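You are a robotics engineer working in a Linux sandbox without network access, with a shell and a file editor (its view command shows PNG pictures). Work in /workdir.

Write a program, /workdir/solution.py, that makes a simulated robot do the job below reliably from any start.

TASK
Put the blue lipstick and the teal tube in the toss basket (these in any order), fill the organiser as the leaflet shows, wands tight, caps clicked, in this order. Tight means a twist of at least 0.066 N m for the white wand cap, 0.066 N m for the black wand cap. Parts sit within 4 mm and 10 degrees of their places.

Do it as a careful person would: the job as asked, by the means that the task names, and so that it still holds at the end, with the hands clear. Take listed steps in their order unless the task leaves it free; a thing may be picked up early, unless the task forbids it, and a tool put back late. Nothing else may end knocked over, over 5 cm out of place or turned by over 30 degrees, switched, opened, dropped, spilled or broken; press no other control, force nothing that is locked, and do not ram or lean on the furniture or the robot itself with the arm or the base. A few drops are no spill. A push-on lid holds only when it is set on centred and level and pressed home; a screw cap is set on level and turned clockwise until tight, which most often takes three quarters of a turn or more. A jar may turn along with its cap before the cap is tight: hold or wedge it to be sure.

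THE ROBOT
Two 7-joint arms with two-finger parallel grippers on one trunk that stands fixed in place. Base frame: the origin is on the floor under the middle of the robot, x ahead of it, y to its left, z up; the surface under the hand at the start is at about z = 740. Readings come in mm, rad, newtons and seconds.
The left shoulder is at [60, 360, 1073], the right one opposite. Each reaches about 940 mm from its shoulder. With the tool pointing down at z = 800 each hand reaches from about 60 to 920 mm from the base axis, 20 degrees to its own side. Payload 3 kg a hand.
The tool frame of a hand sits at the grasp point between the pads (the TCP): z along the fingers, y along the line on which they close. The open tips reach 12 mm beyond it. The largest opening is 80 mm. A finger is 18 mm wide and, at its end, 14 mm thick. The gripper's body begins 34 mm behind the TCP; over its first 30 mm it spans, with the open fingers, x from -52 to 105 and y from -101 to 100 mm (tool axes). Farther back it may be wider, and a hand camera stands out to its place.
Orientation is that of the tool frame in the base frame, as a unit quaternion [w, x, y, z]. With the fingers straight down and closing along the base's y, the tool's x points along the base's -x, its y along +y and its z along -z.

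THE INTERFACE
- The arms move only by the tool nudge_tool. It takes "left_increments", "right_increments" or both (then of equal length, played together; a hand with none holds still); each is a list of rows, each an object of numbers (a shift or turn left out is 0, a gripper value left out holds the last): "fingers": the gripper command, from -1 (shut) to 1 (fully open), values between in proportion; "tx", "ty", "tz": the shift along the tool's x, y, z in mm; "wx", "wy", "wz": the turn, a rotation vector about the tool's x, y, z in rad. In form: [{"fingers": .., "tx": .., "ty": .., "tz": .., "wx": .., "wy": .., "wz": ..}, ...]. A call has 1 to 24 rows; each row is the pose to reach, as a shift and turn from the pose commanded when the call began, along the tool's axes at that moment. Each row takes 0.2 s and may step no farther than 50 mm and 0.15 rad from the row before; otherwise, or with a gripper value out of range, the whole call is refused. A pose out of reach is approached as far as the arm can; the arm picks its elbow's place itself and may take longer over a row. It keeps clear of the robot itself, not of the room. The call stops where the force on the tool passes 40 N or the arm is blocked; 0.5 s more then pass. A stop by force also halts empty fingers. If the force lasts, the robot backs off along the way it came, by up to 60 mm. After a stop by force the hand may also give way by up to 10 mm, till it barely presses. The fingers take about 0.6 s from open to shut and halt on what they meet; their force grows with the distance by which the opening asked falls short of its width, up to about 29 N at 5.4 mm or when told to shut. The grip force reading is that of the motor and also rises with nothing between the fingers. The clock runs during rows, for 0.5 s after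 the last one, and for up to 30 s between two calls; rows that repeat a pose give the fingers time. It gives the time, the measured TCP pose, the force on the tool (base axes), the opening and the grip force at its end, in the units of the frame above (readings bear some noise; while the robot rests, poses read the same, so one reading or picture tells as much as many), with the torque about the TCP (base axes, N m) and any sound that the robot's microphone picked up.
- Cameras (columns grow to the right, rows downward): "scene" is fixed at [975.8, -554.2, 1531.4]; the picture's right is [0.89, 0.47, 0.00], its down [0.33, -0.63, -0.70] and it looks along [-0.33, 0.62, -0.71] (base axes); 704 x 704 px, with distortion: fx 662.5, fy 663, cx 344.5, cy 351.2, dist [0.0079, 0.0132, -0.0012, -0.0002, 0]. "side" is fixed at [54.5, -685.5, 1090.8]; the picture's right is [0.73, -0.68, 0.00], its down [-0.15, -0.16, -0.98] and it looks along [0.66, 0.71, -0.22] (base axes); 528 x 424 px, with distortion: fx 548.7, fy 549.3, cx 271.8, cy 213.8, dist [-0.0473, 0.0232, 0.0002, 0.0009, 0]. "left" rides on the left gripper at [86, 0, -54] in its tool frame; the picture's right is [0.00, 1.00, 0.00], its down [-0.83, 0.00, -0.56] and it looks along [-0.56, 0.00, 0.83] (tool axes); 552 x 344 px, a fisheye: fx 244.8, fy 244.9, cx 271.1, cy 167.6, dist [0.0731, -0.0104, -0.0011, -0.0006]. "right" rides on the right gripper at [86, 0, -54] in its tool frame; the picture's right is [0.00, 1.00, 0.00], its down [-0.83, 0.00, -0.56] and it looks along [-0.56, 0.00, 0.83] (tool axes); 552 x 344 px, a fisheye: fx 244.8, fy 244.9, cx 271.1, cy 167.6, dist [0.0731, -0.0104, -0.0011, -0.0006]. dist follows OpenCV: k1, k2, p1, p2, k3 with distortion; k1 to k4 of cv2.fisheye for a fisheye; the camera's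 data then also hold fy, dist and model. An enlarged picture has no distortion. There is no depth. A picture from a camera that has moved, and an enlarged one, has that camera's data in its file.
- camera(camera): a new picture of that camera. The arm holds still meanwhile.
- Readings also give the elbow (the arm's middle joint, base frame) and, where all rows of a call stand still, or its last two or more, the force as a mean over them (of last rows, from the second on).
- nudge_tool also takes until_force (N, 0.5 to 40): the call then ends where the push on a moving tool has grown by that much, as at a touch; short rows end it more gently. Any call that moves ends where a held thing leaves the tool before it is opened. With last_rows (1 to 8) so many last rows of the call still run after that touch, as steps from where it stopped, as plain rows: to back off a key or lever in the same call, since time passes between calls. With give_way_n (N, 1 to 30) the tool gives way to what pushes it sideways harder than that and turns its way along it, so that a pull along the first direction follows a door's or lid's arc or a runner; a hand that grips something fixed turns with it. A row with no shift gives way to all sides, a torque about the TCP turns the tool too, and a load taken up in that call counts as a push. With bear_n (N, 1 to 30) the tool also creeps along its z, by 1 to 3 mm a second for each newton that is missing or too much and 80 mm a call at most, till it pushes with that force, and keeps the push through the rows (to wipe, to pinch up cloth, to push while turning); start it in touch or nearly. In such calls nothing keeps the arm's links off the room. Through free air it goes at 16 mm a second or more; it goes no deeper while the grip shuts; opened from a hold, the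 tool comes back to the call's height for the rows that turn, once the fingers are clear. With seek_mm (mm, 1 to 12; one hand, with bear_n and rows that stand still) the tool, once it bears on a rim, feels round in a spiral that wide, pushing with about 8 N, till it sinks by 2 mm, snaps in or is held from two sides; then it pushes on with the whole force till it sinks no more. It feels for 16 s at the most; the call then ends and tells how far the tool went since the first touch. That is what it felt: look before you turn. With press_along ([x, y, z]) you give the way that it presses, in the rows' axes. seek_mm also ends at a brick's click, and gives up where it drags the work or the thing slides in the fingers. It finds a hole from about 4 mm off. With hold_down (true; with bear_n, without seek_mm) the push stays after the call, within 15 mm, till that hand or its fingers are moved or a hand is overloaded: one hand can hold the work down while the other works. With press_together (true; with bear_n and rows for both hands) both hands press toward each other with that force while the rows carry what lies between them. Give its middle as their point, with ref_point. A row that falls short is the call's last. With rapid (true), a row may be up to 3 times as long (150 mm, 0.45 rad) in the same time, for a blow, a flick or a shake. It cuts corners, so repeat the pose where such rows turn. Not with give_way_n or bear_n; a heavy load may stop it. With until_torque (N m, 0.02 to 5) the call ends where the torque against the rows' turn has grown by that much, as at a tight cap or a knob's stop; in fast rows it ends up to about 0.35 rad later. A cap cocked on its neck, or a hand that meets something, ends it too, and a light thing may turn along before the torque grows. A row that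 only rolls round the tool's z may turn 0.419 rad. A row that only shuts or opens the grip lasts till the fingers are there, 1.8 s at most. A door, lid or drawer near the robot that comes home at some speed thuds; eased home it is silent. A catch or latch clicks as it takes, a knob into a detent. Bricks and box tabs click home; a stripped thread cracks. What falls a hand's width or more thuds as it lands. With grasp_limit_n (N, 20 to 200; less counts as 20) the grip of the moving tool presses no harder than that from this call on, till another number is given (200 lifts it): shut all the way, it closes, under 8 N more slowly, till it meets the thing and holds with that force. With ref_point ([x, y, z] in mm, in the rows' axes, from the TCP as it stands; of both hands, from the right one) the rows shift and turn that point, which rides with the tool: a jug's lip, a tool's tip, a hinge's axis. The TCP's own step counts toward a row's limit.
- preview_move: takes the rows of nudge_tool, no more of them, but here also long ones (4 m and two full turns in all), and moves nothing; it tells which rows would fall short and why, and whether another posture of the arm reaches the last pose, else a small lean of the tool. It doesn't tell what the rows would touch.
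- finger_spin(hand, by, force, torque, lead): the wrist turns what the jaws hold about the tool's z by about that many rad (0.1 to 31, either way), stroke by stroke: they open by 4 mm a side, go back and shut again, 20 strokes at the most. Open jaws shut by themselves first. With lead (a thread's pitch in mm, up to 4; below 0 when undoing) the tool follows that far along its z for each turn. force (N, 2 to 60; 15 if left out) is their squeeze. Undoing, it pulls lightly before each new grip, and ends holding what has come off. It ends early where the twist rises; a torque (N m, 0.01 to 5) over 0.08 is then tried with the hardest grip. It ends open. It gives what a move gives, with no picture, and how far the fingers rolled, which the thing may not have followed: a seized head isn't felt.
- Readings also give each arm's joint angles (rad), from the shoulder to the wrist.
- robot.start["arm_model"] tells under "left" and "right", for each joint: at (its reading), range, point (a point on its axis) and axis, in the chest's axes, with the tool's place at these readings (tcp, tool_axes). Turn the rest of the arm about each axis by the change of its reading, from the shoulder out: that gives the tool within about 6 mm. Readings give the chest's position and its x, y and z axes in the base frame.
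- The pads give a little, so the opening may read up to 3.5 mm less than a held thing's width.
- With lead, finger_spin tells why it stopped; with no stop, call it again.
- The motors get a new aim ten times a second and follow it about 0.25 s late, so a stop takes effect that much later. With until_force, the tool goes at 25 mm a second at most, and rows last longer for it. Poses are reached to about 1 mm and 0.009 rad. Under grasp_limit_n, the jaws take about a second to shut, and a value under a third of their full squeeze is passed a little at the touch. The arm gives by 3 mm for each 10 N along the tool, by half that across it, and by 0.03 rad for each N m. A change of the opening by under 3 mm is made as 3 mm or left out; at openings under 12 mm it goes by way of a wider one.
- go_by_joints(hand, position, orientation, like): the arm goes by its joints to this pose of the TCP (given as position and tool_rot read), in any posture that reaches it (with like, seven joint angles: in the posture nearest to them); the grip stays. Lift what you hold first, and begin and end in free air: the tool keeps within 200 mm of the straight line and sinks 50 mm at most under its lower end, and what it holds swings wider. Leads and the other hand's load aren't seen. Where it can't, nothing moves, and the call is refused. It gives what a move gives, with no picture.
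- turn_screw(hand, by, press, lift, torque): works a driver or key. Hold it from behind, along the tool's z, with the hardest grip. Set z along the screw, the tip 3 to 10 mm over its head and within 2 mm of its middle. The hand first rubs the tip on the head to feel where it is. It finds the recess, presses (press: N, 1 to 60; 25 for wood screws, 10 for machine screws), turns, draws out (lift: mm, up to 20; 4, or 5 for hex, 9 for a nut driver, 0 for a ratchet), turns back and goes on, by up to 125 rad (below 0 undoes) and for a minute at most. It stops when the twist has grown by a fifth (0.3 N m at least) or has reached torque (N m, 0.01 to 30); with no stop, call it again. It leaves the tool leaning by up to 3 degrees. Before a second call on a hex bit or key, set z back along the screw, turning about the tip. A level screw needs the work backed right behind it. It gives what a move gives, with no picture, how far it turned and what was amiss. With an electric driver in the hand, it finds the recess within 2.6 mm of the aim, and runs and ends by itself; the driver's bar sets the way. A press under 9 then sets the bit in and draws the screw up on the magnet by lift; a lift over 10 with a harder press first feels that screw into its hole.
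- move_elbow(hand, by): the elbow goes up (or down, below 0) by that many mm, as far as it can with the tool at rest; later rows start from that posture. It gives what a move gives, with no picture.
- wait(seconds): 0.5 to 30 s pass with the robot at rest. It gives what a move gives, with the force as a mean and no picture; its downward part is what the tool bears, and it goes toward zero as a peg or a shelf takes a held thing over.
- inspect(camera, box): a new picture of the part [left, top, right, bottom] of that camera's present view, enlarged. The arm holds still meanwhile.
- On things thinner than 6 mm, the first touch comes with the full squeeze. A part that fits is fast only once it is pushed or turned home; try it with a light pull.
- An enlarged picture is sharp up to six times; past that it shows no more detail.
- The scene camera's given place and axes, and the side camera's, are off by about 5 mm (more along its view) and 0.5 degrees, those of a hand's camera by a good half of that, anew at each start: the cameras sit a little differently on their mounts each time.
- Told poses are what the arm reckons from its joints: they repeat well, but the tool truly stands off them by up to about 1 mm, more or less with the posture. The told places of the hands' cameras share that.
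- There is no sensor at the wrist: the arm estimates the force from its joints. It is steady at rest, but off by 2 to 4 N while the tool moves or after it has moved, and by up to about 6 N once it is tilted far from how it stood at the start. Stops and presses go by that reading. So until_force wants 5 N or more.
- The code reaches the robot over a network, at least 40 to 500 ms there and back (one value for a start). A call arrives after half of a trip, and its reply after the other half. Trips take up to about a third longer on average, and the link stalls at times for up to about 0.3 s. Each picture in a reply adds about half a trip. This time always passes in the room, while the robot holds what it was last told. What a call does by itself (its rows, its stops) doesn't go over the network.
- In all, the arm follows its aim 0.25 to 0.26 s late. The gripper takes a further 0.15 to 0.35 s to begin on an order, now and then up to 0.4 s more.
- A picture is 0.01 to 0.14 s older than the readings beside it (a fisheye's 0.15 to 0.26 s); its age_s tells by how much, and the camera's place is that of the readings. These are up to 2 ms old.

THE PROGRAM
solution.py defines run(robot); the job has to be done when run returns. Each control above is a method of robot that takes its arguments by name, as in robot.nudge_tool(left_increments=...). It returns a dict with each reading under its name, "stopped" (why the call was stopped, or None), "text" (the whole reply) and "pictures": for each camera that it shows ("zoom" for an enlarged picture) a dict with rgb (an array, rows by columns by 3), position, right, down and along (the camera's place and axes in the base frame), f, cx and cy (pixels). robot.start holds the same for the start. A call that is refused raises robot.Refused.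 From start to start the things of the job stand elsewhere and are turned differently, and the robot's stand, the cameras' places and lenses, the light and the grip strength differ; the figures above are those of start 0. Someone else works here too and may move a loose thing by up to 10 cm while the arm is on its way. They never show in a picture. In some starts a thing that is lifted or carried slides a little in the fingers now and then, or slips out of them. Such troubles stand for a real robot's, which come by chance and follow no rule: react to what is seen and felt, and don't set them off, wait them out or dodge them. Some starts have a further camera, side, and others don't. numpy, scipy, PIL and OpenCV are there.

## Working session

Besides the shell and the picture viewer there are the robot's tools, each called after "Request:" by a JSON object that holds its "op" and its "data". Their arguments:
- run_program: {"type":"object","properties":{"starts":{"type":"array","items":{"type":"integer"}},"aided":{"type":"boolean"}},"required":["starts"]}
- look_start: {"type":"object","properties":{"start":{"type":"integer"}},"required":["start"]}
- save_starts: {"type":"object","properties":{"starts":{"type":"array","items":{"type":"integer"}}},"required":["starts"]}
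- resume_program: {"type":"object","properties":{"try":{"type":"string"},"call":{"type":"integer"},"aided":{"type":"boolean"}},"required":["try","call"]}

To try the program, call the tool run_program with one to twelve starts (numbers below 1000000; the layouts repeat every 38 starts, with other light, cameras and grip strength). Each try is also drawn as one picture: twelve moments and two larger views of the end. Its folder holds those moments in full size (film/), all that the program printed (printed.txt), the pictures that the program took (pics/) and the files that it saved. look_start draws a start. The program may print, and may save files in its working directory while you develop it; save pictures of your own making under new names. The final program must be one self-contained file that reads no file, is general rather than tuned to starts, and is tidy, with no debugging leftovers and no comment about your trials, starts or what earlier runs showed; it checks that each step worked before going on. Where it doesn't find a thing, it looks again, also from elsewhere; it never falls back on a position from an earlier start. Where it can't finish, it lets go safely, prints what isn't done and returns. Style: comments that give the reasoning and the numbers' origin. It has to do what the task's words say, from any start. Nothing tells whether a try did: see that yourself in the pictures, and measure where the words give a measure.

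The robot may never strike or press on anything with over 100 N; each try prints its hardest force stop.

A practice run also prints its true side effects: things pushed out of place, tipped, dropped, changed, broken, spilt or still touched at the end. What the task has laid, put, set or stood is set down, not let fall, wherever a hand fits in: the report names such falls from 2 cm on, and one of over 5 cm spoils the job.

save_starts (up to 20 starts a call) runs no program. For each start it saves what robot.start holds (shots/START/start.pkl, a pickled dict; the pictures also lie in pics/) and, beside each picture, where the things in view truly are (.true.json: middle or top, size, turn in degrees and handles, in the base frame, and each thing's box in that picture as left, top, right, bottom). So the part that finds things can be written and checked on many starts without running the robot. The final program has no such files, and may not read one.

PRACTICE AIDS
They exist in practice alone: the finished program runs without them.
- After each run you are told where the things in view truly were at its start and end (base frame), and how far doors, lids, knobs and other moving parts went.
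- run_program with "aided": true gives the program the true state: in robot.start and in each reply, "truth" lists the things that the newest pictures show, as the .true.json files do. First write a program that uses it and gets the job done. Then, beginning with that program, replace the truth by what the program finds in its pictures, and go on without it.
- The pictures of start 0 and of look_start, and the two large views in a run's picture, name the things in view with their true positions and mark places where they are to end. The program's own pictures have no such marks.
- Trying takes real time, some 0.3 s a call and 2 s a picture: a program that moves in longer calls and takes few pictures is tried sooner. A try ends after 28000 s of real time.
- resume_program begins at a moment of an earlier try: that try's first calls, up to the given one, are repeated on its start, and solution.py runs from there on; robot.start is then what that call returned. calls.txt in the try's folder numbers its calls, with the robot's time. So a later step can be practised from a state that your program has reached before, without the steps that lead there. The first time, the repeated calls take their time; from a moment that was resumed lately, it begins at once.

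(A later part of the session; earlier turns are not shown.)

```bash
cd /workdir && cat src/d*.py
```

```text
# ----------------------------------------------------------------------------- the arms
# The fingers point down. `yaw` turns the hand about the vertical (at 0 the camera is on the
# robot's side and the fingers close along y); it is not wrapped, as the wrist can't turn
# endlessly. `tilt` leans the fingers away from the camera's side, about the line they close on.
class Pose(namedtuple('Pose', 'position yaw tilt')):
    def axes(self):
        return turn(Z, self.yaw) @ np.diag([-1.0, 1, -1]) @ turn(Y, -self.tilt)

    def shifted(self, shift):
        return Pose(self.position + shift, self.yaw, self.tilt)

    def at_height(self, z):
        return self.shifted((z - self.position[2]) * Z)

    def apart(self, other):
        """In mm, with a degree counted as one."""
        return np.linalg.norm(other.position - self.position) + math.hypot(other.yaw - self.yaw, other.tilt - self.tilt)

    def towards(self, other, step=45, angle=7.5):
        """Poses on the way to the other; the steps keep under a row's 50 mm and 0.15 rad."""
        count = max(1, math.ceil(max(np.linalg.norm(other.position - self.position) / step,
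                                     math.hypot(other.yaw - self.yaw, other.tilt - self.tilt) / angle)))
        return [Pose(*(a + (b - a) * i / count for a, b in zip(self, other))) for i in range(1, count + 1)]


def holding(held, foot, yaw, lying=False):
    """The pose at this yaw that has the held thing (a body in tool axes) upright, or lying, at `foot`."""
    up = held.axes[:, 2]
    pose = Pose(foot, yaw, wrap(math.degrees(math.atan2(-up[0], -up[2])) - 90 * lying, 180))
    return pose.shifted(-pose.axes @ held.foot)


def in_hand(name, grip, tilt, ahead=0.0):
    """A thing in tool axes, held at the height `grip` so that it is upright at that tilt. The pads
    reach past the TCP, so a tilted hand can also take a thing whose axis is a little `ahead`."""
    axes = Pose(None, 0, tilt).axes.T
    return Body(name, axes @ (ahead * X - grip * Z), axes)


class Arm:
    """One arm with its hand and its camera."""
    STRETCH = 716  # shoulder to wrist: 719 by the arm's model, less a margin from the straight elbow

    def __init__(self, robot, hand):
        self.robot, self.hand, self.side = robot, hand, 1 if hand == 'left' else -1
        start = robot.start
        self.shoulder = start['chest position'] + np.array(start['arm_model'][hand]['point'][0]) @ start['chest axes']
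        self.home = Pose(np.array([330, 500 * self.side, 1030.0]), 0, 0)  # out of the other's way
        self.pose, self.clicked = Pose(None, 0.0, 0.0), False
        self.held = None  # the thing in the fingers, as a body in tool axes
        self.read(start)
        self.first_joints = self.joints
        self.mount, self.white = np.zeros(6), np.full(3, 150)
        self.lens = self.view(start['pictures'][hand])

    def read(self, reply):
        w, *xyz = reply[f'{self.hand}_tool_rot']
        self.axes = Rotation.from_quat([*xyz, w]).as_matrix()
        self.gap = reply[f'{self.hand}_finger_gap']
        yaw = self.pose.yaw + wrap(bearing(self.axes[:, 1]) - 90 - self.pose.yaw)
        tilt = math.degrees(math.atan2(-self.axes[2, 0], -self.axes[2, 2]))
        self.pose = Pose(np.array(reply[f'{self.hand}_position'], float), yaw, tilt)
        self.joints = [float(angle) for angle in reply[f'{self.hand}_joint angles']]
        self.force = reply[f'{self.hand}_ft_force'][2]  # its vertical part
        self.clicked |= 'snap' in reply['text']
        if self.held and (self.gap < 2 or 'left the tool' in (reply['stopped'] or '')):
            name, self.held = self.held.name, None
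            raise Trouble(f'the {name} slipped out of the fingers')
        return reply

    def winding(self):
        """Over many moves the elbow wanders sideways: the arm's lengthwise joints wind up (rad)."""
        return max(abs(self.joints[2]), abs(self.joints[4]))

    def unwind(self):
        """At home, where the hand is free to swing, it takes up a posture like its first."""
        *xyz, w = Rotation.from_matrix(self.home.axes).as_quat().tolist()
        return self.read(self.robot.go_by_joints(hand=self.hand, position=self.home.position.tolist(),
                                                 orientation=[w, *xyz], like=self.first_joints))

    def stretch(self, pose):
        """The wrist is 207 behind the TCP and 88 off the tool's axis, towards the shoulder."""
        line = pose.position - self.shoulder
        along = line @ pose.axes[:, 2]
        return math.hypot(along - 207, math.sqrt(max(line @ line - along ** 2, 0)) - 88)

    def twist(self, pose):
        """How far the last joint is from the middle of its range, which is 164 degrees either
        way. That middle lies 45 degrees inward of the way the arm points."""
        return pose.yaw - bearing(pose.position - self.shoulder) + 45 * self.side

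    def leeway(self, pose):
        """How much farther it could go: outwards, and across towards the other hand at its home."""
        return min(self.STRETCH - self.stretch(pose), 270 + self.side * pose.position[1])

    def reaches(self, pose):
        return abs(self.twist(pose)) < 158 and self.stretch(pose) > 260 and self.leeway(pose) > 0

    def send(self, shifts, turns, **options):
        """Shifts (base axes) and turns (tool axes) are counted from the measured pose, so each
        move also takes out what the one before it missed."""
        rows = [dict(zip(('tx', 'ty', 'tz', 'wx', 'wy', 'wz'), map(float, (*shift @ self.axes, *rotation))))
                for shift, rotation in zip(shifts, turns)]
        return self.read(self.robot.nudge_tool(**{f'{self.hand}_increments': rows}, **options))

    def relative(self, start, poses, **options):
        """Moves as from `start` through the poses. Counted from a pose that it was sent to, the
        arm doesn't press ever harder against a thing that keeps it from getting there."""
        return self.send([p.position - start.position for p in poses],
                         [Rotation.from_matrix(start.axes.T @ p.axes).as_rotvec() for p in poses], **options)

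    def follow(self, poses, **options):
        """Goes through the poses, in calls of at most 24 rows and less than half a turn."""
        while True:
            poses = self.pose.towards(poses[0]) + poses[1:]
            rows = list(itertools.takewhile(lambda p: abs(p.yaw - self.pose.yaw) < 165, poses[:24]))
            reply = self.send([p.position - self.pose.position for p in rows],
                              [Rotation.from_matrix(self.axes.T @ p.axes).as_rotvec() for p in rows], **options)
            if reply['stopped']:
                raise Trouble(f"a move was stopped: {reply['stopped']}")
            if self.pose.apart(rows[-1]) > 6:
                self.settle()
                if self.pose.apart(rows[-1]) > 6:
                    raise Trouble(f'the {self.hand} arm fell short of a pose')
            poses = poses[len(rows):]
            if not poses:
                return

    def go(self, pose, step=45, angle=7.5, **options):
        self.follow(self.pose.towards(pose, step, angle), **options)

    def slide(self, shift, step, **options):
        """A straight move that leaves the orientation alone."""
        count = min(24, int(np.linalg.norm(shift) / step) + 1)
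        return self.send([shift * (i + 1) / count for i in range(count)], np.zeros((count, 3)), **options)

    def rise_to(self, z):
        if self.slide(max(z - self.pose.position[2], 1) * Z, 10)['stopped']:
            raise Trouble(f'the {self.hand} hand is held back')

    def set_gap(self, gap, **options):
        rows = [{'fingers': min(gap, 80) / 40 - 1}, {}, {}]
        return self.read(self.robot.nudge_tool(**{f'{self.hand}_increments': rows}, **options))

    def settle(self):
        """A picture is older than the pose told with it, so the arm must have come to rest."""
        for _ in range(8):
            before = self.pose.position
            reply = self.read(self.robot.wait(seconds=0.5))
            if np.linalg.norm(self.pose.position - before) < 0.25:
                break
        return reply

    def view(self, picture):
        return View(picture, (self.pose.position, self.axes, self.gap), self.white, self.mount)

    def look(self):
        self.settle()
        return self.view(self.robot.camera(camera=self.hand)['pictures'][self.hand])

    def zoom(self, points, margin=12):
        """An enlarged picture of the points; a box under a sixth of the picture adds no detail."""
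        self.settle()
        self.lens.remount(self.mount)
        pixels = self.lens.project(self.lens.tool[0] + (points - self.pose.position) @ self.axes @ self.lens.tool[1].T)
        size = np.array(self.lens.rgb.shape[1::-1])
        pixels = np.clip(pixels, 0, size)
        half = int(np.clip(np.ptp(pixels, axis=0).max() / 2 + margin, size[0] / 12, size[1] / 2 - 1))
        u, v = np.clip((pixels.min(0) + pixels.max(0)) / 2, half, size - half).astype(int).tolist()
        box = [u - half, v - half, u + half, v + half]
        return self.view(self.robot.inspect(camera=self.hand, box=box)['pictures']['zoom'])

    def load(self):
        """The held thing in the base frame."""
        return Body(self.held.name, self.pose.position + self.axes @ self.held.foot, self.axes @ self.held.axes)

    def grasp(self, body):
        """Notes a thing that the jaws have shut on, and tells whether they are on its flats. They
        centre it, and in that case have turned it square. The pads give by up to 2.5 mm."""
        up, foot = body.axes[:, 2] @ self.axes, (body.foot - self.pose.position) @ self.axes
        grip, square = -foot @ up, abs(self.gap - body.kind.width) < 2.5
        axes = Pose(None, 0, math.degrees(math.atan2(-up[0], -up[2]))).axes.T if square else self.axes.T @ body.axes
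        self.held = Body(body.name, (foot + grip * up) * (1, 0, 1) - grip * axes[:, 2], axes)
        return square

    def hold(self, body):
        self.held = Body(body.name, (body.foot - self.pose.position) @ self.axes, self.axes.T @ body.axes)
```

```bash
cd /workdir && cat src/e*.py
```

```text
# ----------------------------------------------------------------------------- planning
# Where a thing is to go: the name of what takes it (None for the table), the place of its
# foot, its yaw (None if any will do), the height of its foot as it enters, and whether it lies.
Goal = namedtuple('Goal', 'base foot yaw entry lying', defaults=[False])
Plan = namedtuple('Plan', 'cost arm pose')
NO_PLAN = Plan(math.inf, None, None)
TILTS = (0, 5, 10, -10, 15, 20, -20, 25, -25, 30, -30, 35, -35, 40, -40, 47, -47)
HARD = 8                      # a plan that costs more than this is worth clearing the way for
EYE = np.array([86, 0, -54])  # the hand camera in tool axes
RELEASE = 5                   # the fingers open this much wider than the thing to let it go
REGRIP = 8                    # and this much to come down on a wand between its neighbours
SEAT = 15.7                   # a wand's tip over its bottle's foot, when set on but not screwed
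PULL = 46                     # the organiser may be moved by up to 50 mm
SCREW_GRIP = 84               # high on the cap, so that only the fingers' slim ends pass its neighbours


def cheapest(plans):
    return min((NO_PLAN, *plans), key=lambda plan: plan.cost)


def opening(body, pose):
    """The gap that clears by 5 mm a side what of the thing passes between the fingers."""
    local = (body.skin - pose.position) @ turn(Z, pose.yaw)
    return 2 * abs(local[abs(local[:, 0]) < 16, 1]).max() + 10


def depths(pose, boxes):
    """The height of the lowest corner of each box (tool axes), counted from the TCP."""
    return np.minimum(boxes[:, 0] * pose.axes[2], boxes[:, 1] * pose.axes[2]).sum(1)


def clearances(pose, boxes, points):
    """The distance of each box from the points and from the table."""
    low = depths(pose, boxes) + pose.position[2]
    local = pose.axes.T @ (points[points[:, 2] > low.min() - 30] - pose.position).T
    lows, highs = np.ascontiguousarray(boxes.transpose(1, 2, 0))[..., None]  # x, y, z first, which is faster
    local = local.compress(((local > lows.min(1) - 30) & (local < highs.max(1) + 30)).all(0), 1)[:, None]
    out = np.maximum(lows - local, local - highs)
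    distance = np.sqrt((np.maximum(out, 0) ** 2).sum(0)) + np.minimum(out.max(0), 0)
    return np.minimum(distance.min(1, initial=30), low - TABLE)


class Room:
    """What is known of the table, and the choice of poses and ways on it."""

    def __init__(self, arms):
        self.arms = arms
        self.things = {}  # name: body, for all that is not in a hand
        self.bases = {}   # name: the name of what it stands in or on
        self.holes = {}   # wand: the goal that puts it back in the stand
        self.leaflet = None
        self.sheet = self.clutter = self.clear = np.zeros((0, 3))

    def update(self, body):
        """Notes a thing's new place; what stands in or on it goes along."""
        old, self.things[body.name] = self.things.get(body.name), body
        if self.bases.get(body.name) == 'stand':
            self.holes[body.name] = Goal('stand', body.foot, body.yaw, TABLE + self.things['stand'].height)
        for name in self.contents(body.name):
            self.update(wand_in(body, name) if body.name == 'stand' else
                        self.things[name].moved(body.foot - old.foot, turn(Z, body.yaw - old.yaw), old.foot))

    def renew(self, fit):
        """Takes a survey's word for a big thing only if it is new or has moved: close looks are truer."""
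        old = self.things.get(fit.body.name)
        if not old or np.linalg.norm(old.skin - fit.body.skin, axis=1).max() > 6:
            self.update(fit.body)

    def contents(self, name):
        return [part for part, base in self.bases.items() if base == name]

    def forget(self, name):
        self.things.pop(name, None)
        self.bases.pop(name, None)

    def without(self, *names):
        """A copy to plan in."""
        room = copy.copy(self)
        room.things = {body.name: body for body in self.others(*names)}
        return room

    def loose(self):
        """The names of the things that are on the bare table."""
        return [name for name in ORDER if name in self.things and name not in self.bases]

    def others(self, *names):
        return [body for body in self.things.values() if body.name not in names]

    def obstacles(self, *names):
        return np.vstack([self.sheet] + [body.skin for body in self.others(*names)])

    def goal(self, name, base):
        body = self.things[base]
        top = body.foot[2] + body.height
        if base == 'basket':
            return Goal(base, body.point((48 * TOSS.index(name) - 24, 0, 2)), None, top)
        if base == 'organiser':
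            return Goal(base, body.point((*CELLS[name], CELL_FLOOR)), body.yaw if KINDS[name].period else None, top)
        if name in WANDS:  # square to the row, so that the jaws later open between the rows
            return Goal(base, body.point(SEAT * Z), self.things['organiser'].yaw, top)
        case, sleeve, _ = body.kind.parts
        return Goal(base, body.point(case.z1 * Z), None, body.foot[2] + sleeve.z1)

    def cost(self, arm, pose, gap, points, watched):
        """Infinite if the pose is out of reach or the hand would touch something; else it grows
        as clearance and reach run short, or if the camera's sight of `watched` is blocked.
        The hand comes straight down, so only its lowest pose needs to be checked."""
        if not (arm.reaches(pose) and arm.reaches(pose.shifted(110 * Z))):
            return math.inf
        boxes = hand_boxes(gap)
        room = clearances(pose, boxes, points)
        fingers, rest = room[:6].min(), room[6:].min()
        if fingers < 0.5 or rest < 2.5:
            return math.inf
        sight = pose.position + pose.axes @ EYE + 35 * Z - watched
        along = np.clip((points - watched) @ sight / (sight @ sight), 0.1, 1)
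        blocked = np.linalg.norm(points - watched - along[:, None] * sight, axis=1).min(initial=6) < 6
        clutter = clearances(pose, boxes, self.clutter).min()  # its hull is too big, so it only counts against
        return (2 * math.exp(-fingers / 3) + 3 * math.exp(-rest / 6) + 2 * math.exp(-max(clutter, -10) / 10)
                + 1.8 * math.exp(-arm.leeway(pose) / 20) + blocked
                + abs(pose.tilt) / 100 + (arm.twist(pose) / 180) ** 4)

    def nearby(self, point, *names):
        points = self.obstacles(*names)
        return points[np.linalg.norm((points - point)[:, :2], axis=1) < 260]

    def best_pick(self, arm, body, held, limit):
        """A thing with flats is best taken on them, and a lying one straight across, but may be
        taken up to `limit` degrees askew. The tube is round enough to be taken from any side."""
        points, plans = self.nearby(body.foot, body.name), []
        grip = -held.foot @ held.axes[:, 2] * Z
        for t in np.arange(-360, 361, 4.5 if limit > 40 else 9):
            pose = holding(held, body.foot, body.yaw + t, body.lying)
            if body.lying:
                skew = abs(wrap(bearing(pose.axes @ held.axes[:, 2]) - body.yaw))
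                pose = pose.shifted(body.point(grip) - pose.position - pose.axes @ held.point(grip))
            else:
                skew = min(abs(wrap(t, body.kind.period)), 25 if body.kind.period == 180 else 45) if body.kind.period else 0
            if skew <= limit:
                cost = self.cost(arm, pose, opening(body, pose), points, body.point(0.6 * body.height * Z))
                plans.append(Plan(cost + min(1.5 * (skew / 15) ** 2, 1 + skew / 30), arm, pose))
        return cheapest(plans)

    def best_place(self, arm, held, goal):
        points, watched = self.nearby(goal.foot, held.name), np.r_[goal.foot[:2], goal.entry + 12]
        if goal.yaw is None:  # the steps include those square to the rows, between which the hand just fits
            yaws = self.things['organiser'].yaw % 10 + np.arange(-270, 270, 10)
        else:
            yaws = goal.yaw + np.arange(-360, 361, 90)
        poses = [holding(held, goal.foot, yaw, goal.lying) for yaw in yaws]
        if goal.lying:
            poses = [pose for pose in poses if abs(wrap(bearing(pose.axes @ held.axes[:, 2]) - goal.yaw)) < 45]
        return cheapest(Plan(self.cost(arm, pose, held.kind.width + RELEASE, points, watched), arm, pose) for pose in poses)

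    @staticmethod
    def ways_to_hold(body, goal):
        """As (cost, the thing in tool axes). A lying thing is righted by swinging the hand from one
        side of the vertical to the other; `ahead` keeps the fingertips off the table then."""
        if goal.lying:
            for share, side, tilt in itertools.product((0.5, 0.25, 0.75), (1, -1), range(-40, 41, 10)):
                part = max(body.kind.parts, key=lambda part: (part.z1 - part.z0) * part.foot[0])
                ahead = 4.5 + abs(tilt) / 10
                yield abs(share - 0.5), in_hand(body.name, part.z0 + share * (part.z1 - part.z0), 90 * side + tilt, ahead * side)
            return
        for rank, grip in enumerate(body.kind.grips):
            if body.lying:
                yield from ((0.3 * rank ** 2, in_hand(body.name, grip, tilt, 8)) for tilt in (43, 40, 50))
            else:
                for ahead, tilt in itertools.product((0, 7), TILTS):
                    if tilt >= -20 or goal.base in (None, 'basket'):  # else it hides its own foot and the hole
                        yield 0.3 * rank ** 2 + ahead / 7, in_hand(body.name, grip, tilt, ahead * tilt / 45)
        if body.name in WANDS.values() and not body.lying and not goal.base:
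            for tilt in range(0, 41, 2):  # by the neck, with the pads' lowest corner just over the shoulder
                yield 2.5, in_hand(body.name, 58.7 + 12 * math.cos(math.radians(tilt)) + 9 * math.sin(math.radians(tilt)), tilt)

    def best_grip(self, body, goal):
        """The pick that costs least together with the placing it leads to."""
        best = NO_PLAN
        for (cost, held), arm in itertools.product(sorted(self.ways_to_hold(body, goal), key=lambda w: w[0]), self.arms):
            if cost < best.cost:
                cost += self.best_place(arm, held, goal).cost
            if cost < best.cost:
                pick = self.best_pick(arm, body, held, 46 if goal.lying else 1 if body.lying else 25 if goal.base else 45)
                best = cheapest([best, pick._replace(cost=pick.cost + cost)])
        return best

    def route(self, name):
        """The next leg for a thing, as (goal, grip) with the cost of all legs. It goes by way of a
        resting place where one grip doesn't suit both ends, or one arm doesn't reach both. A thing
        that lies where it can't be righted is first laid elsewhere, with its head towards the robot."""
        body, goal = self.things[name], self.goal(name, BASES[name])
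        legs = [(goal, self.best_grip(body, goal))]
        if legs[0][1].cost > 3 and self.bases.get(name) != 'stand':
            rest = self.resting_place(name)
            first = self.best_grip(body, rest)
            second = self.best_grip(resting(name, rest.foot, rest.yaw or 0), goal)
            legs.append((rest, first._replace(cost=first.cost + second.cost + 1)))
        if body.lying and min(plan.cost for _, plan in legs) > 7:
            turned, first = self.aside(name)
            legs.append((turned, first._replace(cost=first.cost + 5)))
        return min(legs, key=lambda leg: leg[1].cost)

    def aside(self, name):
        """The leg that takes a thing to a free spot as it is, standing or lying."""
        body, spot = self.things[name], self.free_spot(name)
        goal = spot._replace(foot=spot.foot + (20, 0, GIRTH), yaw=180, lying=True) if body.lying else spot
        return goal, self.best_grip(body, goal)

    def best_stroke(self, cap, last):
        """Where to begin a clockwise sweep about a wand's axis, and its angle: half a turn if the
        hand is clear and in reach all the way, else a quarter. 10 degrees are kept to turn back.
        The jaws are open only at its ends, where they should not face a neighbour, since those
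        stand a mm off. The arm that came `last` is preferred."""
        points, best = self.nearby(cap.foot, cap.name, WANDS[cap.name]), (NO_PLAN, 0)
        for sweep, tilt, arm, yaw in itertools.product((180, 90), (0, 10, 20, 30, 40), self.arms,
                                                       cap.yaw + np.arange(-360, 361, 90)):
            held, cost = in_hand(cap.name, SCREW_GRIP, tilt), 0
            extra = 180 / sweep + (arm is not last) / 2 + abs(wrap(yaw - self.things['organiser'].yaw, 180)) / 90
            for t in range(-10, sweep + 1, 10):
                if cost < best[0].cost:
                    pose = holding(held, cap.foot, yaw - t)
                    gap = cap.kind.width + {0: REGRIP, sweep: RELEASE}.get(t, 0)
                    cost = max(cost, self.cost(arm, pose, gap, points, pose.position + 50 * Z) + extra)
            if cost < best[0].cost:
                best = Plan(cost, arm, holding(held, cap.foot, yaw)), sweep
        return best

    def best_hook(self):
        """How to drag the empty organiser towards the robot, as (plan, gap, shift). A finger dips
        8 mm into each of two cells, near the line of the pull so that it doesn't turn. A finger of
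        18 mm fits a cell of 21 at up to 10 degrees of tilt."""
        organiser, best = self.things['organiser'], (NO_PLAN, 0, None)
        points = self.nearby(organiser.foot, 'organiser')
        cells = [organiser.point((*cell, organiser.height - 4)) for cell in CELLS.values()]
        pairs = [(a, b) for a, b in itertools.combinations(cells, 2) if np.linalg.norm(b - a) < 50]
        for aside in (0, -30, 30):
            way = turn(Z, aside) @ -X
            if (organiser.moved(PULL * way).distance(points) < np.minimum(organiser.distance(points), 8)).any():
                continue
            for (a, b), arm, tilt, t in itertools.product(pairs, self.arms, (0, 5, 10), range(-270, 271, 180)):
                pose = Pose((a + b) / 2, bearing(b - a) + t, tilt)
                pose, gap = pose.shifted(-8 * pose.axes[:, 2]), np.linalg.norm(b - a) - 14
                cost = abs(aside) / 15 + tilt / 10 + abs(np.cross(way, pose.position - organiser.foot)[2]) / 30
                if cost < best[0].cost:
                    cost += max(self.cost(arm, pose.shifted(s * PULL * way), gap, points, pose.position) for s in (0, 0.5, 1))
                if cost < best[0].cost:
                    best = Plan(cost, arm, pose), gap, PULL * way
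        return best

    def rehearsal(self):
        """For each step: the name, the goal, and the room as it will be when its turn comes."""
        room = self.without()
        for name in ORDER:
            goal = room.goal(name, BASES[name])
            yield name, goal, room
            room.things[name] = resting(name, goal.foot, goal.yaw or 0)

    def organiser_is_awkward(self):
        """Whether, where it stands, some step would leave the hands little room or reach."""
        for name, goal, room in self.without(*LOOSE).rehearsal():
            placed = resting(name, goal.foot, goal.yaw or 0)
            costs = (cost + room.best_place(arm, held, goal).cost for cost, held in self.ways_to_hold(placed, goal) for arm in self.arms)
            if name not in TOSS and all(cost > 3 for cost in costs):
                return True
            if name in WANDS and room.best_stroke(placed, None)[0].cost > 5:
                return True
        return False

    def hemmed_in(self):
        """The things that will be much harder to take once the steps before them are done."""
        names = []
        for name, goal, room in self.rehearsal():
            if name in self.loose() and (later := room.route(name)[1].cost) > 4:
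                spot, now = self.aside(name)
                if now.cost + room.best_grip(resting(name, spot.foot, 0), goal).cost + 2 < later:
                    names.append(name)
        return names

    def blockers(self, name, cost_of):
        """The fewest loose things without which a move on `name` is no longer hard, from the front.
        `cost_of` gives that move's cost in a room."""
        if cost_of(self) < HARD:
            return []
        names = [other for other in self.loose() if other != name]
        bearable = max(HARD, cost_of(self.without(*names)) + 2)
        for other in sorted(names, key=lambda n: -np.linalg.norm(self.things[n].foot - self.things[name].foot)):
            if cost_of(self.without(*set(names) - {other})) <= bearable:
                names.remove(other)
        return sorted(names, key=lambda n: self.things[n].foot[0])

    def lookouts(self, body):
        """Poses, above everything, from which a hand camera sees the thing from close: the best
        first, and each from another side."""
        watched, points = body.middle, self.nearby(body.foot, body.name)
        arms = sorted(self.arms, key=lambda arm: np.linalg.norm(arm.shoulder - body.foot))
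        poses = [Pose(watched, yaw, tilt) for yaw in range(-180, 181, 30) for tilt in (0, 20, 35)]
        poses = [pose.shifted(pose.axes[:, 2] * (TABLE + 150 - watched[2]) / pose.axes[2, 2]) for pose in poses]
        plans = [Plan(self.cost(arm, pose, 40, points, watched) + arms.index(arm), arm, pose) for arm in arms for pose in poses]
        while (best := cheapest(plans)).arm:
            yield best
            plans = [plan for plan in plans if abs(wrap(plan.pose.yaw - best.pose.yaw)) > 50]

    def free_spot(self, name):
        """A goal on the open table, within easy reach of both arms."""
        points = np.vstack([self.obstacles(name)[::4], self.clutter])
        spots = self.clear[::3]
        room = cKDTree(points[:, :2]).query(spots[:, :2])[0]
        reach = np.max([np.linalg.norm((spots - arm.shoulder)[:, :2], axis=1) for arm in self.arms], 0)
        if not len(spots) or room.max() < 45:
            raise Trouble('there is no free spot on the table')
        return Goal(None, spots[np.argmax(np.minimum(room, 120) - 0.3 * reach)], None, TABLE)

    def resting_place(self, name):
        return self.holes[name] if name in WANDS else self.free_spot(name)

    def way(self, arm, goal):
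        """Poses up, across and down: as low as passes all that is known by 20 mm and any small thing
        that has been moved unseen, and drawn back towards the shoulder if there is no room to turn
        the hand where it is."""
        boxes, start = hand_boxes(arm.gap), arm.pose
        if arm.held:
            boxes = np.vstack([boxes, [[arm.held.skin.min(0), arm.held.skin.max(0)]]])
        if start.at_height(0).apart(goal.at_height(0)) < 10:  # a mere correction
            over = goal.at_height(max(start.position[2], goal.position[2]))
            return start.towards(over) + over.towards(goal)
        points, best = self.obstacles(), (-math.inf, None)
        level = TABLE + 105 - min(depths(pose, boxes).min() for pose in (start, goal))
        for back, rise in sorted(itertools.product((0, 60, 140), range(0, 225, 25)), key=sum):
            ends = [pose.at_height(max(pose.position[2], level + rise)) for pose in (start, goal)]
            drawn = [pose.shifted(back * unit((arm.shoulder - pose.position) * (1, 1, 0))) for pose in ends]
            corners = [ends[0], *drawn, ends[1]] if back else ends
            across = [pose for a, b in zip(corners, corners[1:]) for pose in a.towards(b, 20, 10)]
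            room = min(20, 3 * (arm.STRETCH + 10 - max(map(arm.stretch, across))))
            for pose in across:
                if room > best[0]:
                    room = min(room, clearances(pose, boxes, points).min(),
                               max(8, clearances(pose, boxes, self.clutter).min()))
            if room > best[0]:
                best = room, [start, *corners, goal]
            if room >= 20:
                break
        if best[0] < 3:
            raise Trouble('there is no clear way for the hand')
        # The arm cuts corners, so each is held for one more row.
        return [pose for a, b in zip(best[1], best[1][1:]) for pose in a.towards(b) + [b]]
```

```bash
cd /workdir && head -240 src/f*.py
```

```text
# ----------------------------------------------------------------------------- the job
# Where the hands look from, as (x, y, yaw) at 260 over the table. Between them they see every
# part of the table from several sides, and past the hand's own fingers.
SURVEY = {'left': ((470, 130, 0), (700, 130, 0), (750, 330, -90), (750, 330, 90), (700, 440, 0), (470, 440, 0)),
          'right': ((470, -270, 0), (700, -270, 0), (750, -150, -90), (750, -150, 90), (700, -30, 0), (470, -30, 0))}
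TOUCH = 6    # N: the lightest touch that stands out of the force reading's noise
HIGH = 125   # a foot this far over the table passes over the filled organiser (111)
PITCH = 2.4  # of the wands' thread
PLAY = 18    # a bottle can turn this far in its cell, either way
# Where a thing catches on a rim it is tried beside that place, in steps about as wide as its
# play: farther along the camera's sight, since a picture tells that direction least well.
PROBES = ((0, 0), (0.9, 0), (-0.9, 0), (0.45, 0.8), (-0.45, -0.8), (0.45, -0.8), (-0.45, 0.8),
          (1.8, 0), (-1.8, 0), (0, 1.6), (0, -1.6), (2.7, 0), (-2.7, 0))


class Job:
    def __init__(self, robot):
        self.failures = Trouble, robot.Refused
        self.arms = [Arm(robot, hand) for hand in HANDS]
        self.active = self.arms[0]
        self.room = Room(self.arms)
        self.things = self.room.things
        self.unsure = True     # the table has to be looked over before the next step
        self.surveys = 0
        self.dragged = False
        self.seat = None       # the goal at which the held thing rests already
        self.doubted = set()   # the things whose place once didn't show from above it
        self.turned = dict.fromkeys(WANDS, 0.0)
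        self.fastened = set()  # the wands that are tight and the caps that have clicked
        self.done = []

    # ------------------------------------------------------------------------- moving
    def park(self, arm):
        if arm.pose.apart(arm.home) > 20:
            arm.follow(self.room.way(arm, arm.home))

    def travel(self, arm, pose):
        """One arm works at a time, while the other waits at its home. An arm that has wound up is
        unwound first; with a load, only when it is about to run into its limits (2.86 rad)."""
        for other in self.arms:
            if other is not arm:
                self.park(other)
        self.active = arm
        if arm.winding() > (2.3 if arm.held else 1.3) and arm.pose.apart(pose) > 100:
            self.park(arm)
            arm.unwind()
        arm.follow(self.room.way(arm, pose))

    # ------------------------------------------------------------------------- finding
    def survey(self):
        """Pictures of the whole table, for each arm. Each survey is taken from other places."""
        shift = np.array(((0, 0), (-50, 55), (-25, -55))[self.surveys % 3])
        self.surveys += 1
        views = []
        for arm in self.arms:
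            arm.set_gap(80)
            taken = []
            for *place, yaw in SURVEY[arm.hand]:
                self.travel(arm, Pose(np.r_[place + shift, TABLE + 260], yaw, 0))
                taken.append(arm.look())
            arm.white = np.median([view.picture['rgb'][60:220:4, 100:450:4] for view in taken], (0, 1, 2))  # mostly table
            views.append([View(view.picture, view.tool, arm.white, arm.mount) for view in taken])
        return views

    def calibrate(self, arm, organiser):
        """Two low pictures at opposite yaws, and two high ones from either side."""
        line = (organiser.foot - arm.shoulder) * (1, 1, 0)
        over = organiser.foot - unit(line) * max(10, np.linalg.norm(line) - 730)
        views, spread = [], (60, 70, 80)[self.surveys % 3]
        for yaw, aside, height in ((-spread, 0, 200), (0, -spread, 260), (0, spread, 260), (spread, 0, 200)):
            self.travel(arm, Pose(over + aside * np.cross(Z, unit(line)) + height * Z, bearing(line) + yaw, 0))
            views.append(arm.zoom(organiser.skin, 8))
        arm.mount, organiser = calibrate(views, organiser)
        return facing_front(views, organiser)

    def look_around(self):
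        """Finds all things anew. The first survey also calibrates the cameras."""
        surveys = self.survey()
        views, room = sum(surveys, []), self.room
        if 'organiser' not in self.things:
            _, organiser = find_big(views, 'organiser', 'marble', 1)[0]
            for arm, taken in reversed(list(zip(self.arms, surveys))):
                organiser = self.calibrate(arm, organiser)
                for view in taken:
                    view.remount(arm.mount)
            room.update(organiser)
            room.leaflet = find_leaflet(views)
            room.sheet = leaflet_points(*room.leaflet)
            room.bases.update(dict.fromkeys(WANDS, 'stand'))
        for name, colour in (('organiser', 'marble'), ('basket', 'grey')):
            contents = [self.things[part] for part in room.contents(name)]
            room.renew(fit_big(views, name, colour, self.things.get(name), contents))
        if room.bases.get('black wand cap') == 'stand':  # the stand is told by this cap, which leaves it last
            room.renew(find_stand(views, self.things['organiser'].foot, self.things.get('stand')))
        self.find_loose(views)

    def find_loose(self, views):
        """Finds anew all that is on the bare table: standing, or else lying."""
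        room = self.room
        names = [name for name in ORDER if name not in room.bases]
        for name in names:
            room.forget(name)
        places = open_places(views, room.others(), room.leaflet)
        for name, (score, body) in find_standing(views, [name for name in names if name not in WANDS], places).items():
            fit = fit_resting(nearest(views, body.foot), body, room.others(), 4, spin=180)
            if score > 0.15:
                room.update(fit.body)
        for name in names:
            if name not in self.things:
                places = open_places(views, room.others(), room.leaflet)
                fits = [fit_resting(nearest(views, body.middle), body, room.others(), 5, spin=16)
                        for score, body in find_lying(views, name, places)[:4] if score > 0.1]
                if fits:
                    room.update(max(fits, key=lambda fit: fit.quality * looks_like(views, fit.body)).body)
        room.clutter, room.clear = find_clutter(views, room.others(), room.leaflet)

    def examine(self, view, name, reach, spin=4):
        """Fits a resting thing in a close picture, and notes its place. A thing in a cell keeps
        the yaw that the jaws gave it, which is truer than what shows of it there."""
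        old, others = self.things[name], self.room.others(name) + [arm.load() for arm in self.arms if arm.held]
        if len(visible_edges(view, old, others)[0]) < 0.4 * len(old.edges(view.eye)[0]):
            raise Hidden(f'the {name} is hidden')
        spin *= self.room.bases.get(name) != 'organiser'
        body, quality, _ = fit_resting([view], old, others, reach, spin, head_start=0.1 * (spin < 45))
        shift, needed = body.middle - old.middle, 0.2 if name == 'organiser' else 0.35  # its thin lines blur sooner
        if quality < needed or np.linalg.norm(shift) > 1.5 * reach + 1:
            raise Trouble(f'the {name} is not seen where it was')
        # Seen at a slope under 1, a mm of error in height makes more than a mm along the sight.
        sight = old.middle - view.eye
        along = unit(sight * (1, 1, 0))
        trust = min(1, (sight[2] / (sight @ along)) ** 2)
        self.room.update(body.moved((trust - 1) * (shift @ along) * along))
        return self.things[name]

    def locate(self, name, reach, spin=180):
        """Goes to look at the thing, from up to three sides."""
        for _, arm, pose in itertools.islice(self.room.lookouts(self.things[name]), 3):
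            self.travel(arm, pose)
            with contextlib.suppress(Trouble):
                return self.examine(arm.zoom(self.things[name].skin, 30), name, reach, spin)
        raise Trouble(f'the {name} is not seen where it was')

    def examine_load(self, arm, view):
        load = arm.load()
        fit = fit_held(view, load, self.room.others(), arm.pose.position)
        if fit.quality < 0.25:
            raise Trouble(f'the {load.name} is not seen in the hand')
        arm.hold(fit.body)

    # ------------------------------------------------------------------------- taking
    def approach(self, name, plan, gap):
        """Hovers over a planned pose, and returns it as corrected by a last close look."""
        (_, arm, pose), body = plan, self.things[name]
        arm.set_gap(gap)
        self.travel(arm, pose.at_height(body.skin[:, 2].max() + 25))
        with contextlib.suppress(Hidden):
            self.examine(arm.zoom(body.skin, 15), name, 4)
        seen = self.things[name]
        spin = wrap(seen.yaw - body.yaw)
        return Pose(seen.foot + turn(Z, spin) @ (pose.position - body.foot), pose.yaw + spin, pose.tilt)

    def grip(self, name, plan, gap=None, force=200):
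        """Comes straight down on the thing by touch, shuts the jaws on it with at most that force,
        and tells whether they are on its flats."""
        arm = plan.arm
        if not arm:
            raise Trouble(f'no hand can get at the {name}')
        gap = gap or opening(self.things[name], plan.pose)
        pose = self.approach(name, plan, gap)
        arm.go(pose.at_height(arm.pose.position[2] - 2))
        arm.go(pose, step=5, until_force=TOUCH + 2)
        arm.set_gap(0, grasp_limit_n=force)
        arm.settle()
        if not 3 < arm.gap < gap - 4:
            raise Trouble(f'the jaws shut to {arm.gap:.0f} mm on the {name}')
        square = arm.grasp(self.things[name])
        self.seat = self.room.goal(name, BASES[name]) if self.room.bases.get(name) == BASES[name] else None
        self.room.forget(name)
        return square

    def move(self, name, leg):
        """Carries the thing over the leg that the function `leg` plans for it."""
        self.locate(name, 8)
        goal, plan = leg(name)
        square = self.grip(name, plan, force=20 if name == 'teal tube' else 200)  # the tube is soft
        arm = plan.arm
        arm.rise_to(arm.pose.position[2] + (55 if name in WANDS else 20))  # gently off the table, or out of the stand
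        self.put(arm, goal if square or goal.base in (None, 'basket') else self.room.resting_place(name))

    def clear_way(self, name, cost_of):
        for blocker in self.room.blockers(name, cost_of):
            self.move(blocker, self.room.aside)

    def drag_organiser(self):
        plan, gap, shift = self.room.best_hook()
        arm, pose = plan.arm, self.approach('organiser', plan, gap)
        for offset in PROBES:
            arm.go(pose.shifted(turn(Z, pose.yaw) @ (*offset, 14)))
            arm.slide((pose.position[2] - arm.pose.position[2]) * Z, 1.5, until_force=TOUCH)
            if arm.pose.position[2] < pose.position[2] + 3:
                break
        else:
            raise Trouble('the fingers do not go into the cells')
        self.dragged, start = True, arm.pose.position
        arm.slide(shift, 3)
        self.room.update(self.things['organiser'].moved((arm.pose.position - start) * (1, 1, 0)))
        arm.slide(-1.5 * unit(shift), 1)  # off the cells' walls
        arm.rise_to(pose.position[2] + 40)
        self.locate('organiser', 8, spin=12)

    # ------------------------------------------------------------------------- putting
    def over(self, arm, goal, yaw, height):
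        """Brings the held thing over the goal as it is to rest, with its foot at that height."""
        pose = holding(arm.held, goal.foot, yaw if goal.yaw is None else yaw + wrap(goal.yaw - yaw, 90), goal.lying)
        # High up, a tilted hand keeps back along its fingers, so that its camera sees the goal.
        back = pose.axes[:, 2] / pose.axes[2, 2] if pose.tilt > 0 and height >= TABLE + HIGH else Z
        self.travel(arm, pose.shifted((height - goal.foot[2]) * back))

    def aim(self, arm, base, reach):
        """Looks at the held thing and at what takes it in one picture, and tells whether that was
        seen. A bottle or a lipstick that doesn't show is taken to be in the middle of its cell."""
        view = arm.zoom(np.vstack([arm.load().skin, self.things[base].skin]), 10 + 2 * reach)
        self.examine_load(arm, view)
        with contextlib.suppress(Trouble):
            self.examine(view, base, reach)
            return True
        if base in CELLS:
            with contextlib.suppress(Trouble):
                self.examine(view, 'organiser', reach, spin=0)
                self.room.update(resting(base, self.room.goal(base, 'organiser').foot, self.things[base].yaw))
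                return True
        return False

    def lower(self, arm, goal, offset):
        """Steers the held thing's foot down the goal's line, in short steps while it enters, and
        stops at a touch. Returns how far above the goal that was. Each step takes out half of
        the sideways error, as the arm's own scatter makes up the other half."""
        target, free = goal.foot + turn(Z, arm.pose.yaw) @ (*offset, 0), arm.force
```

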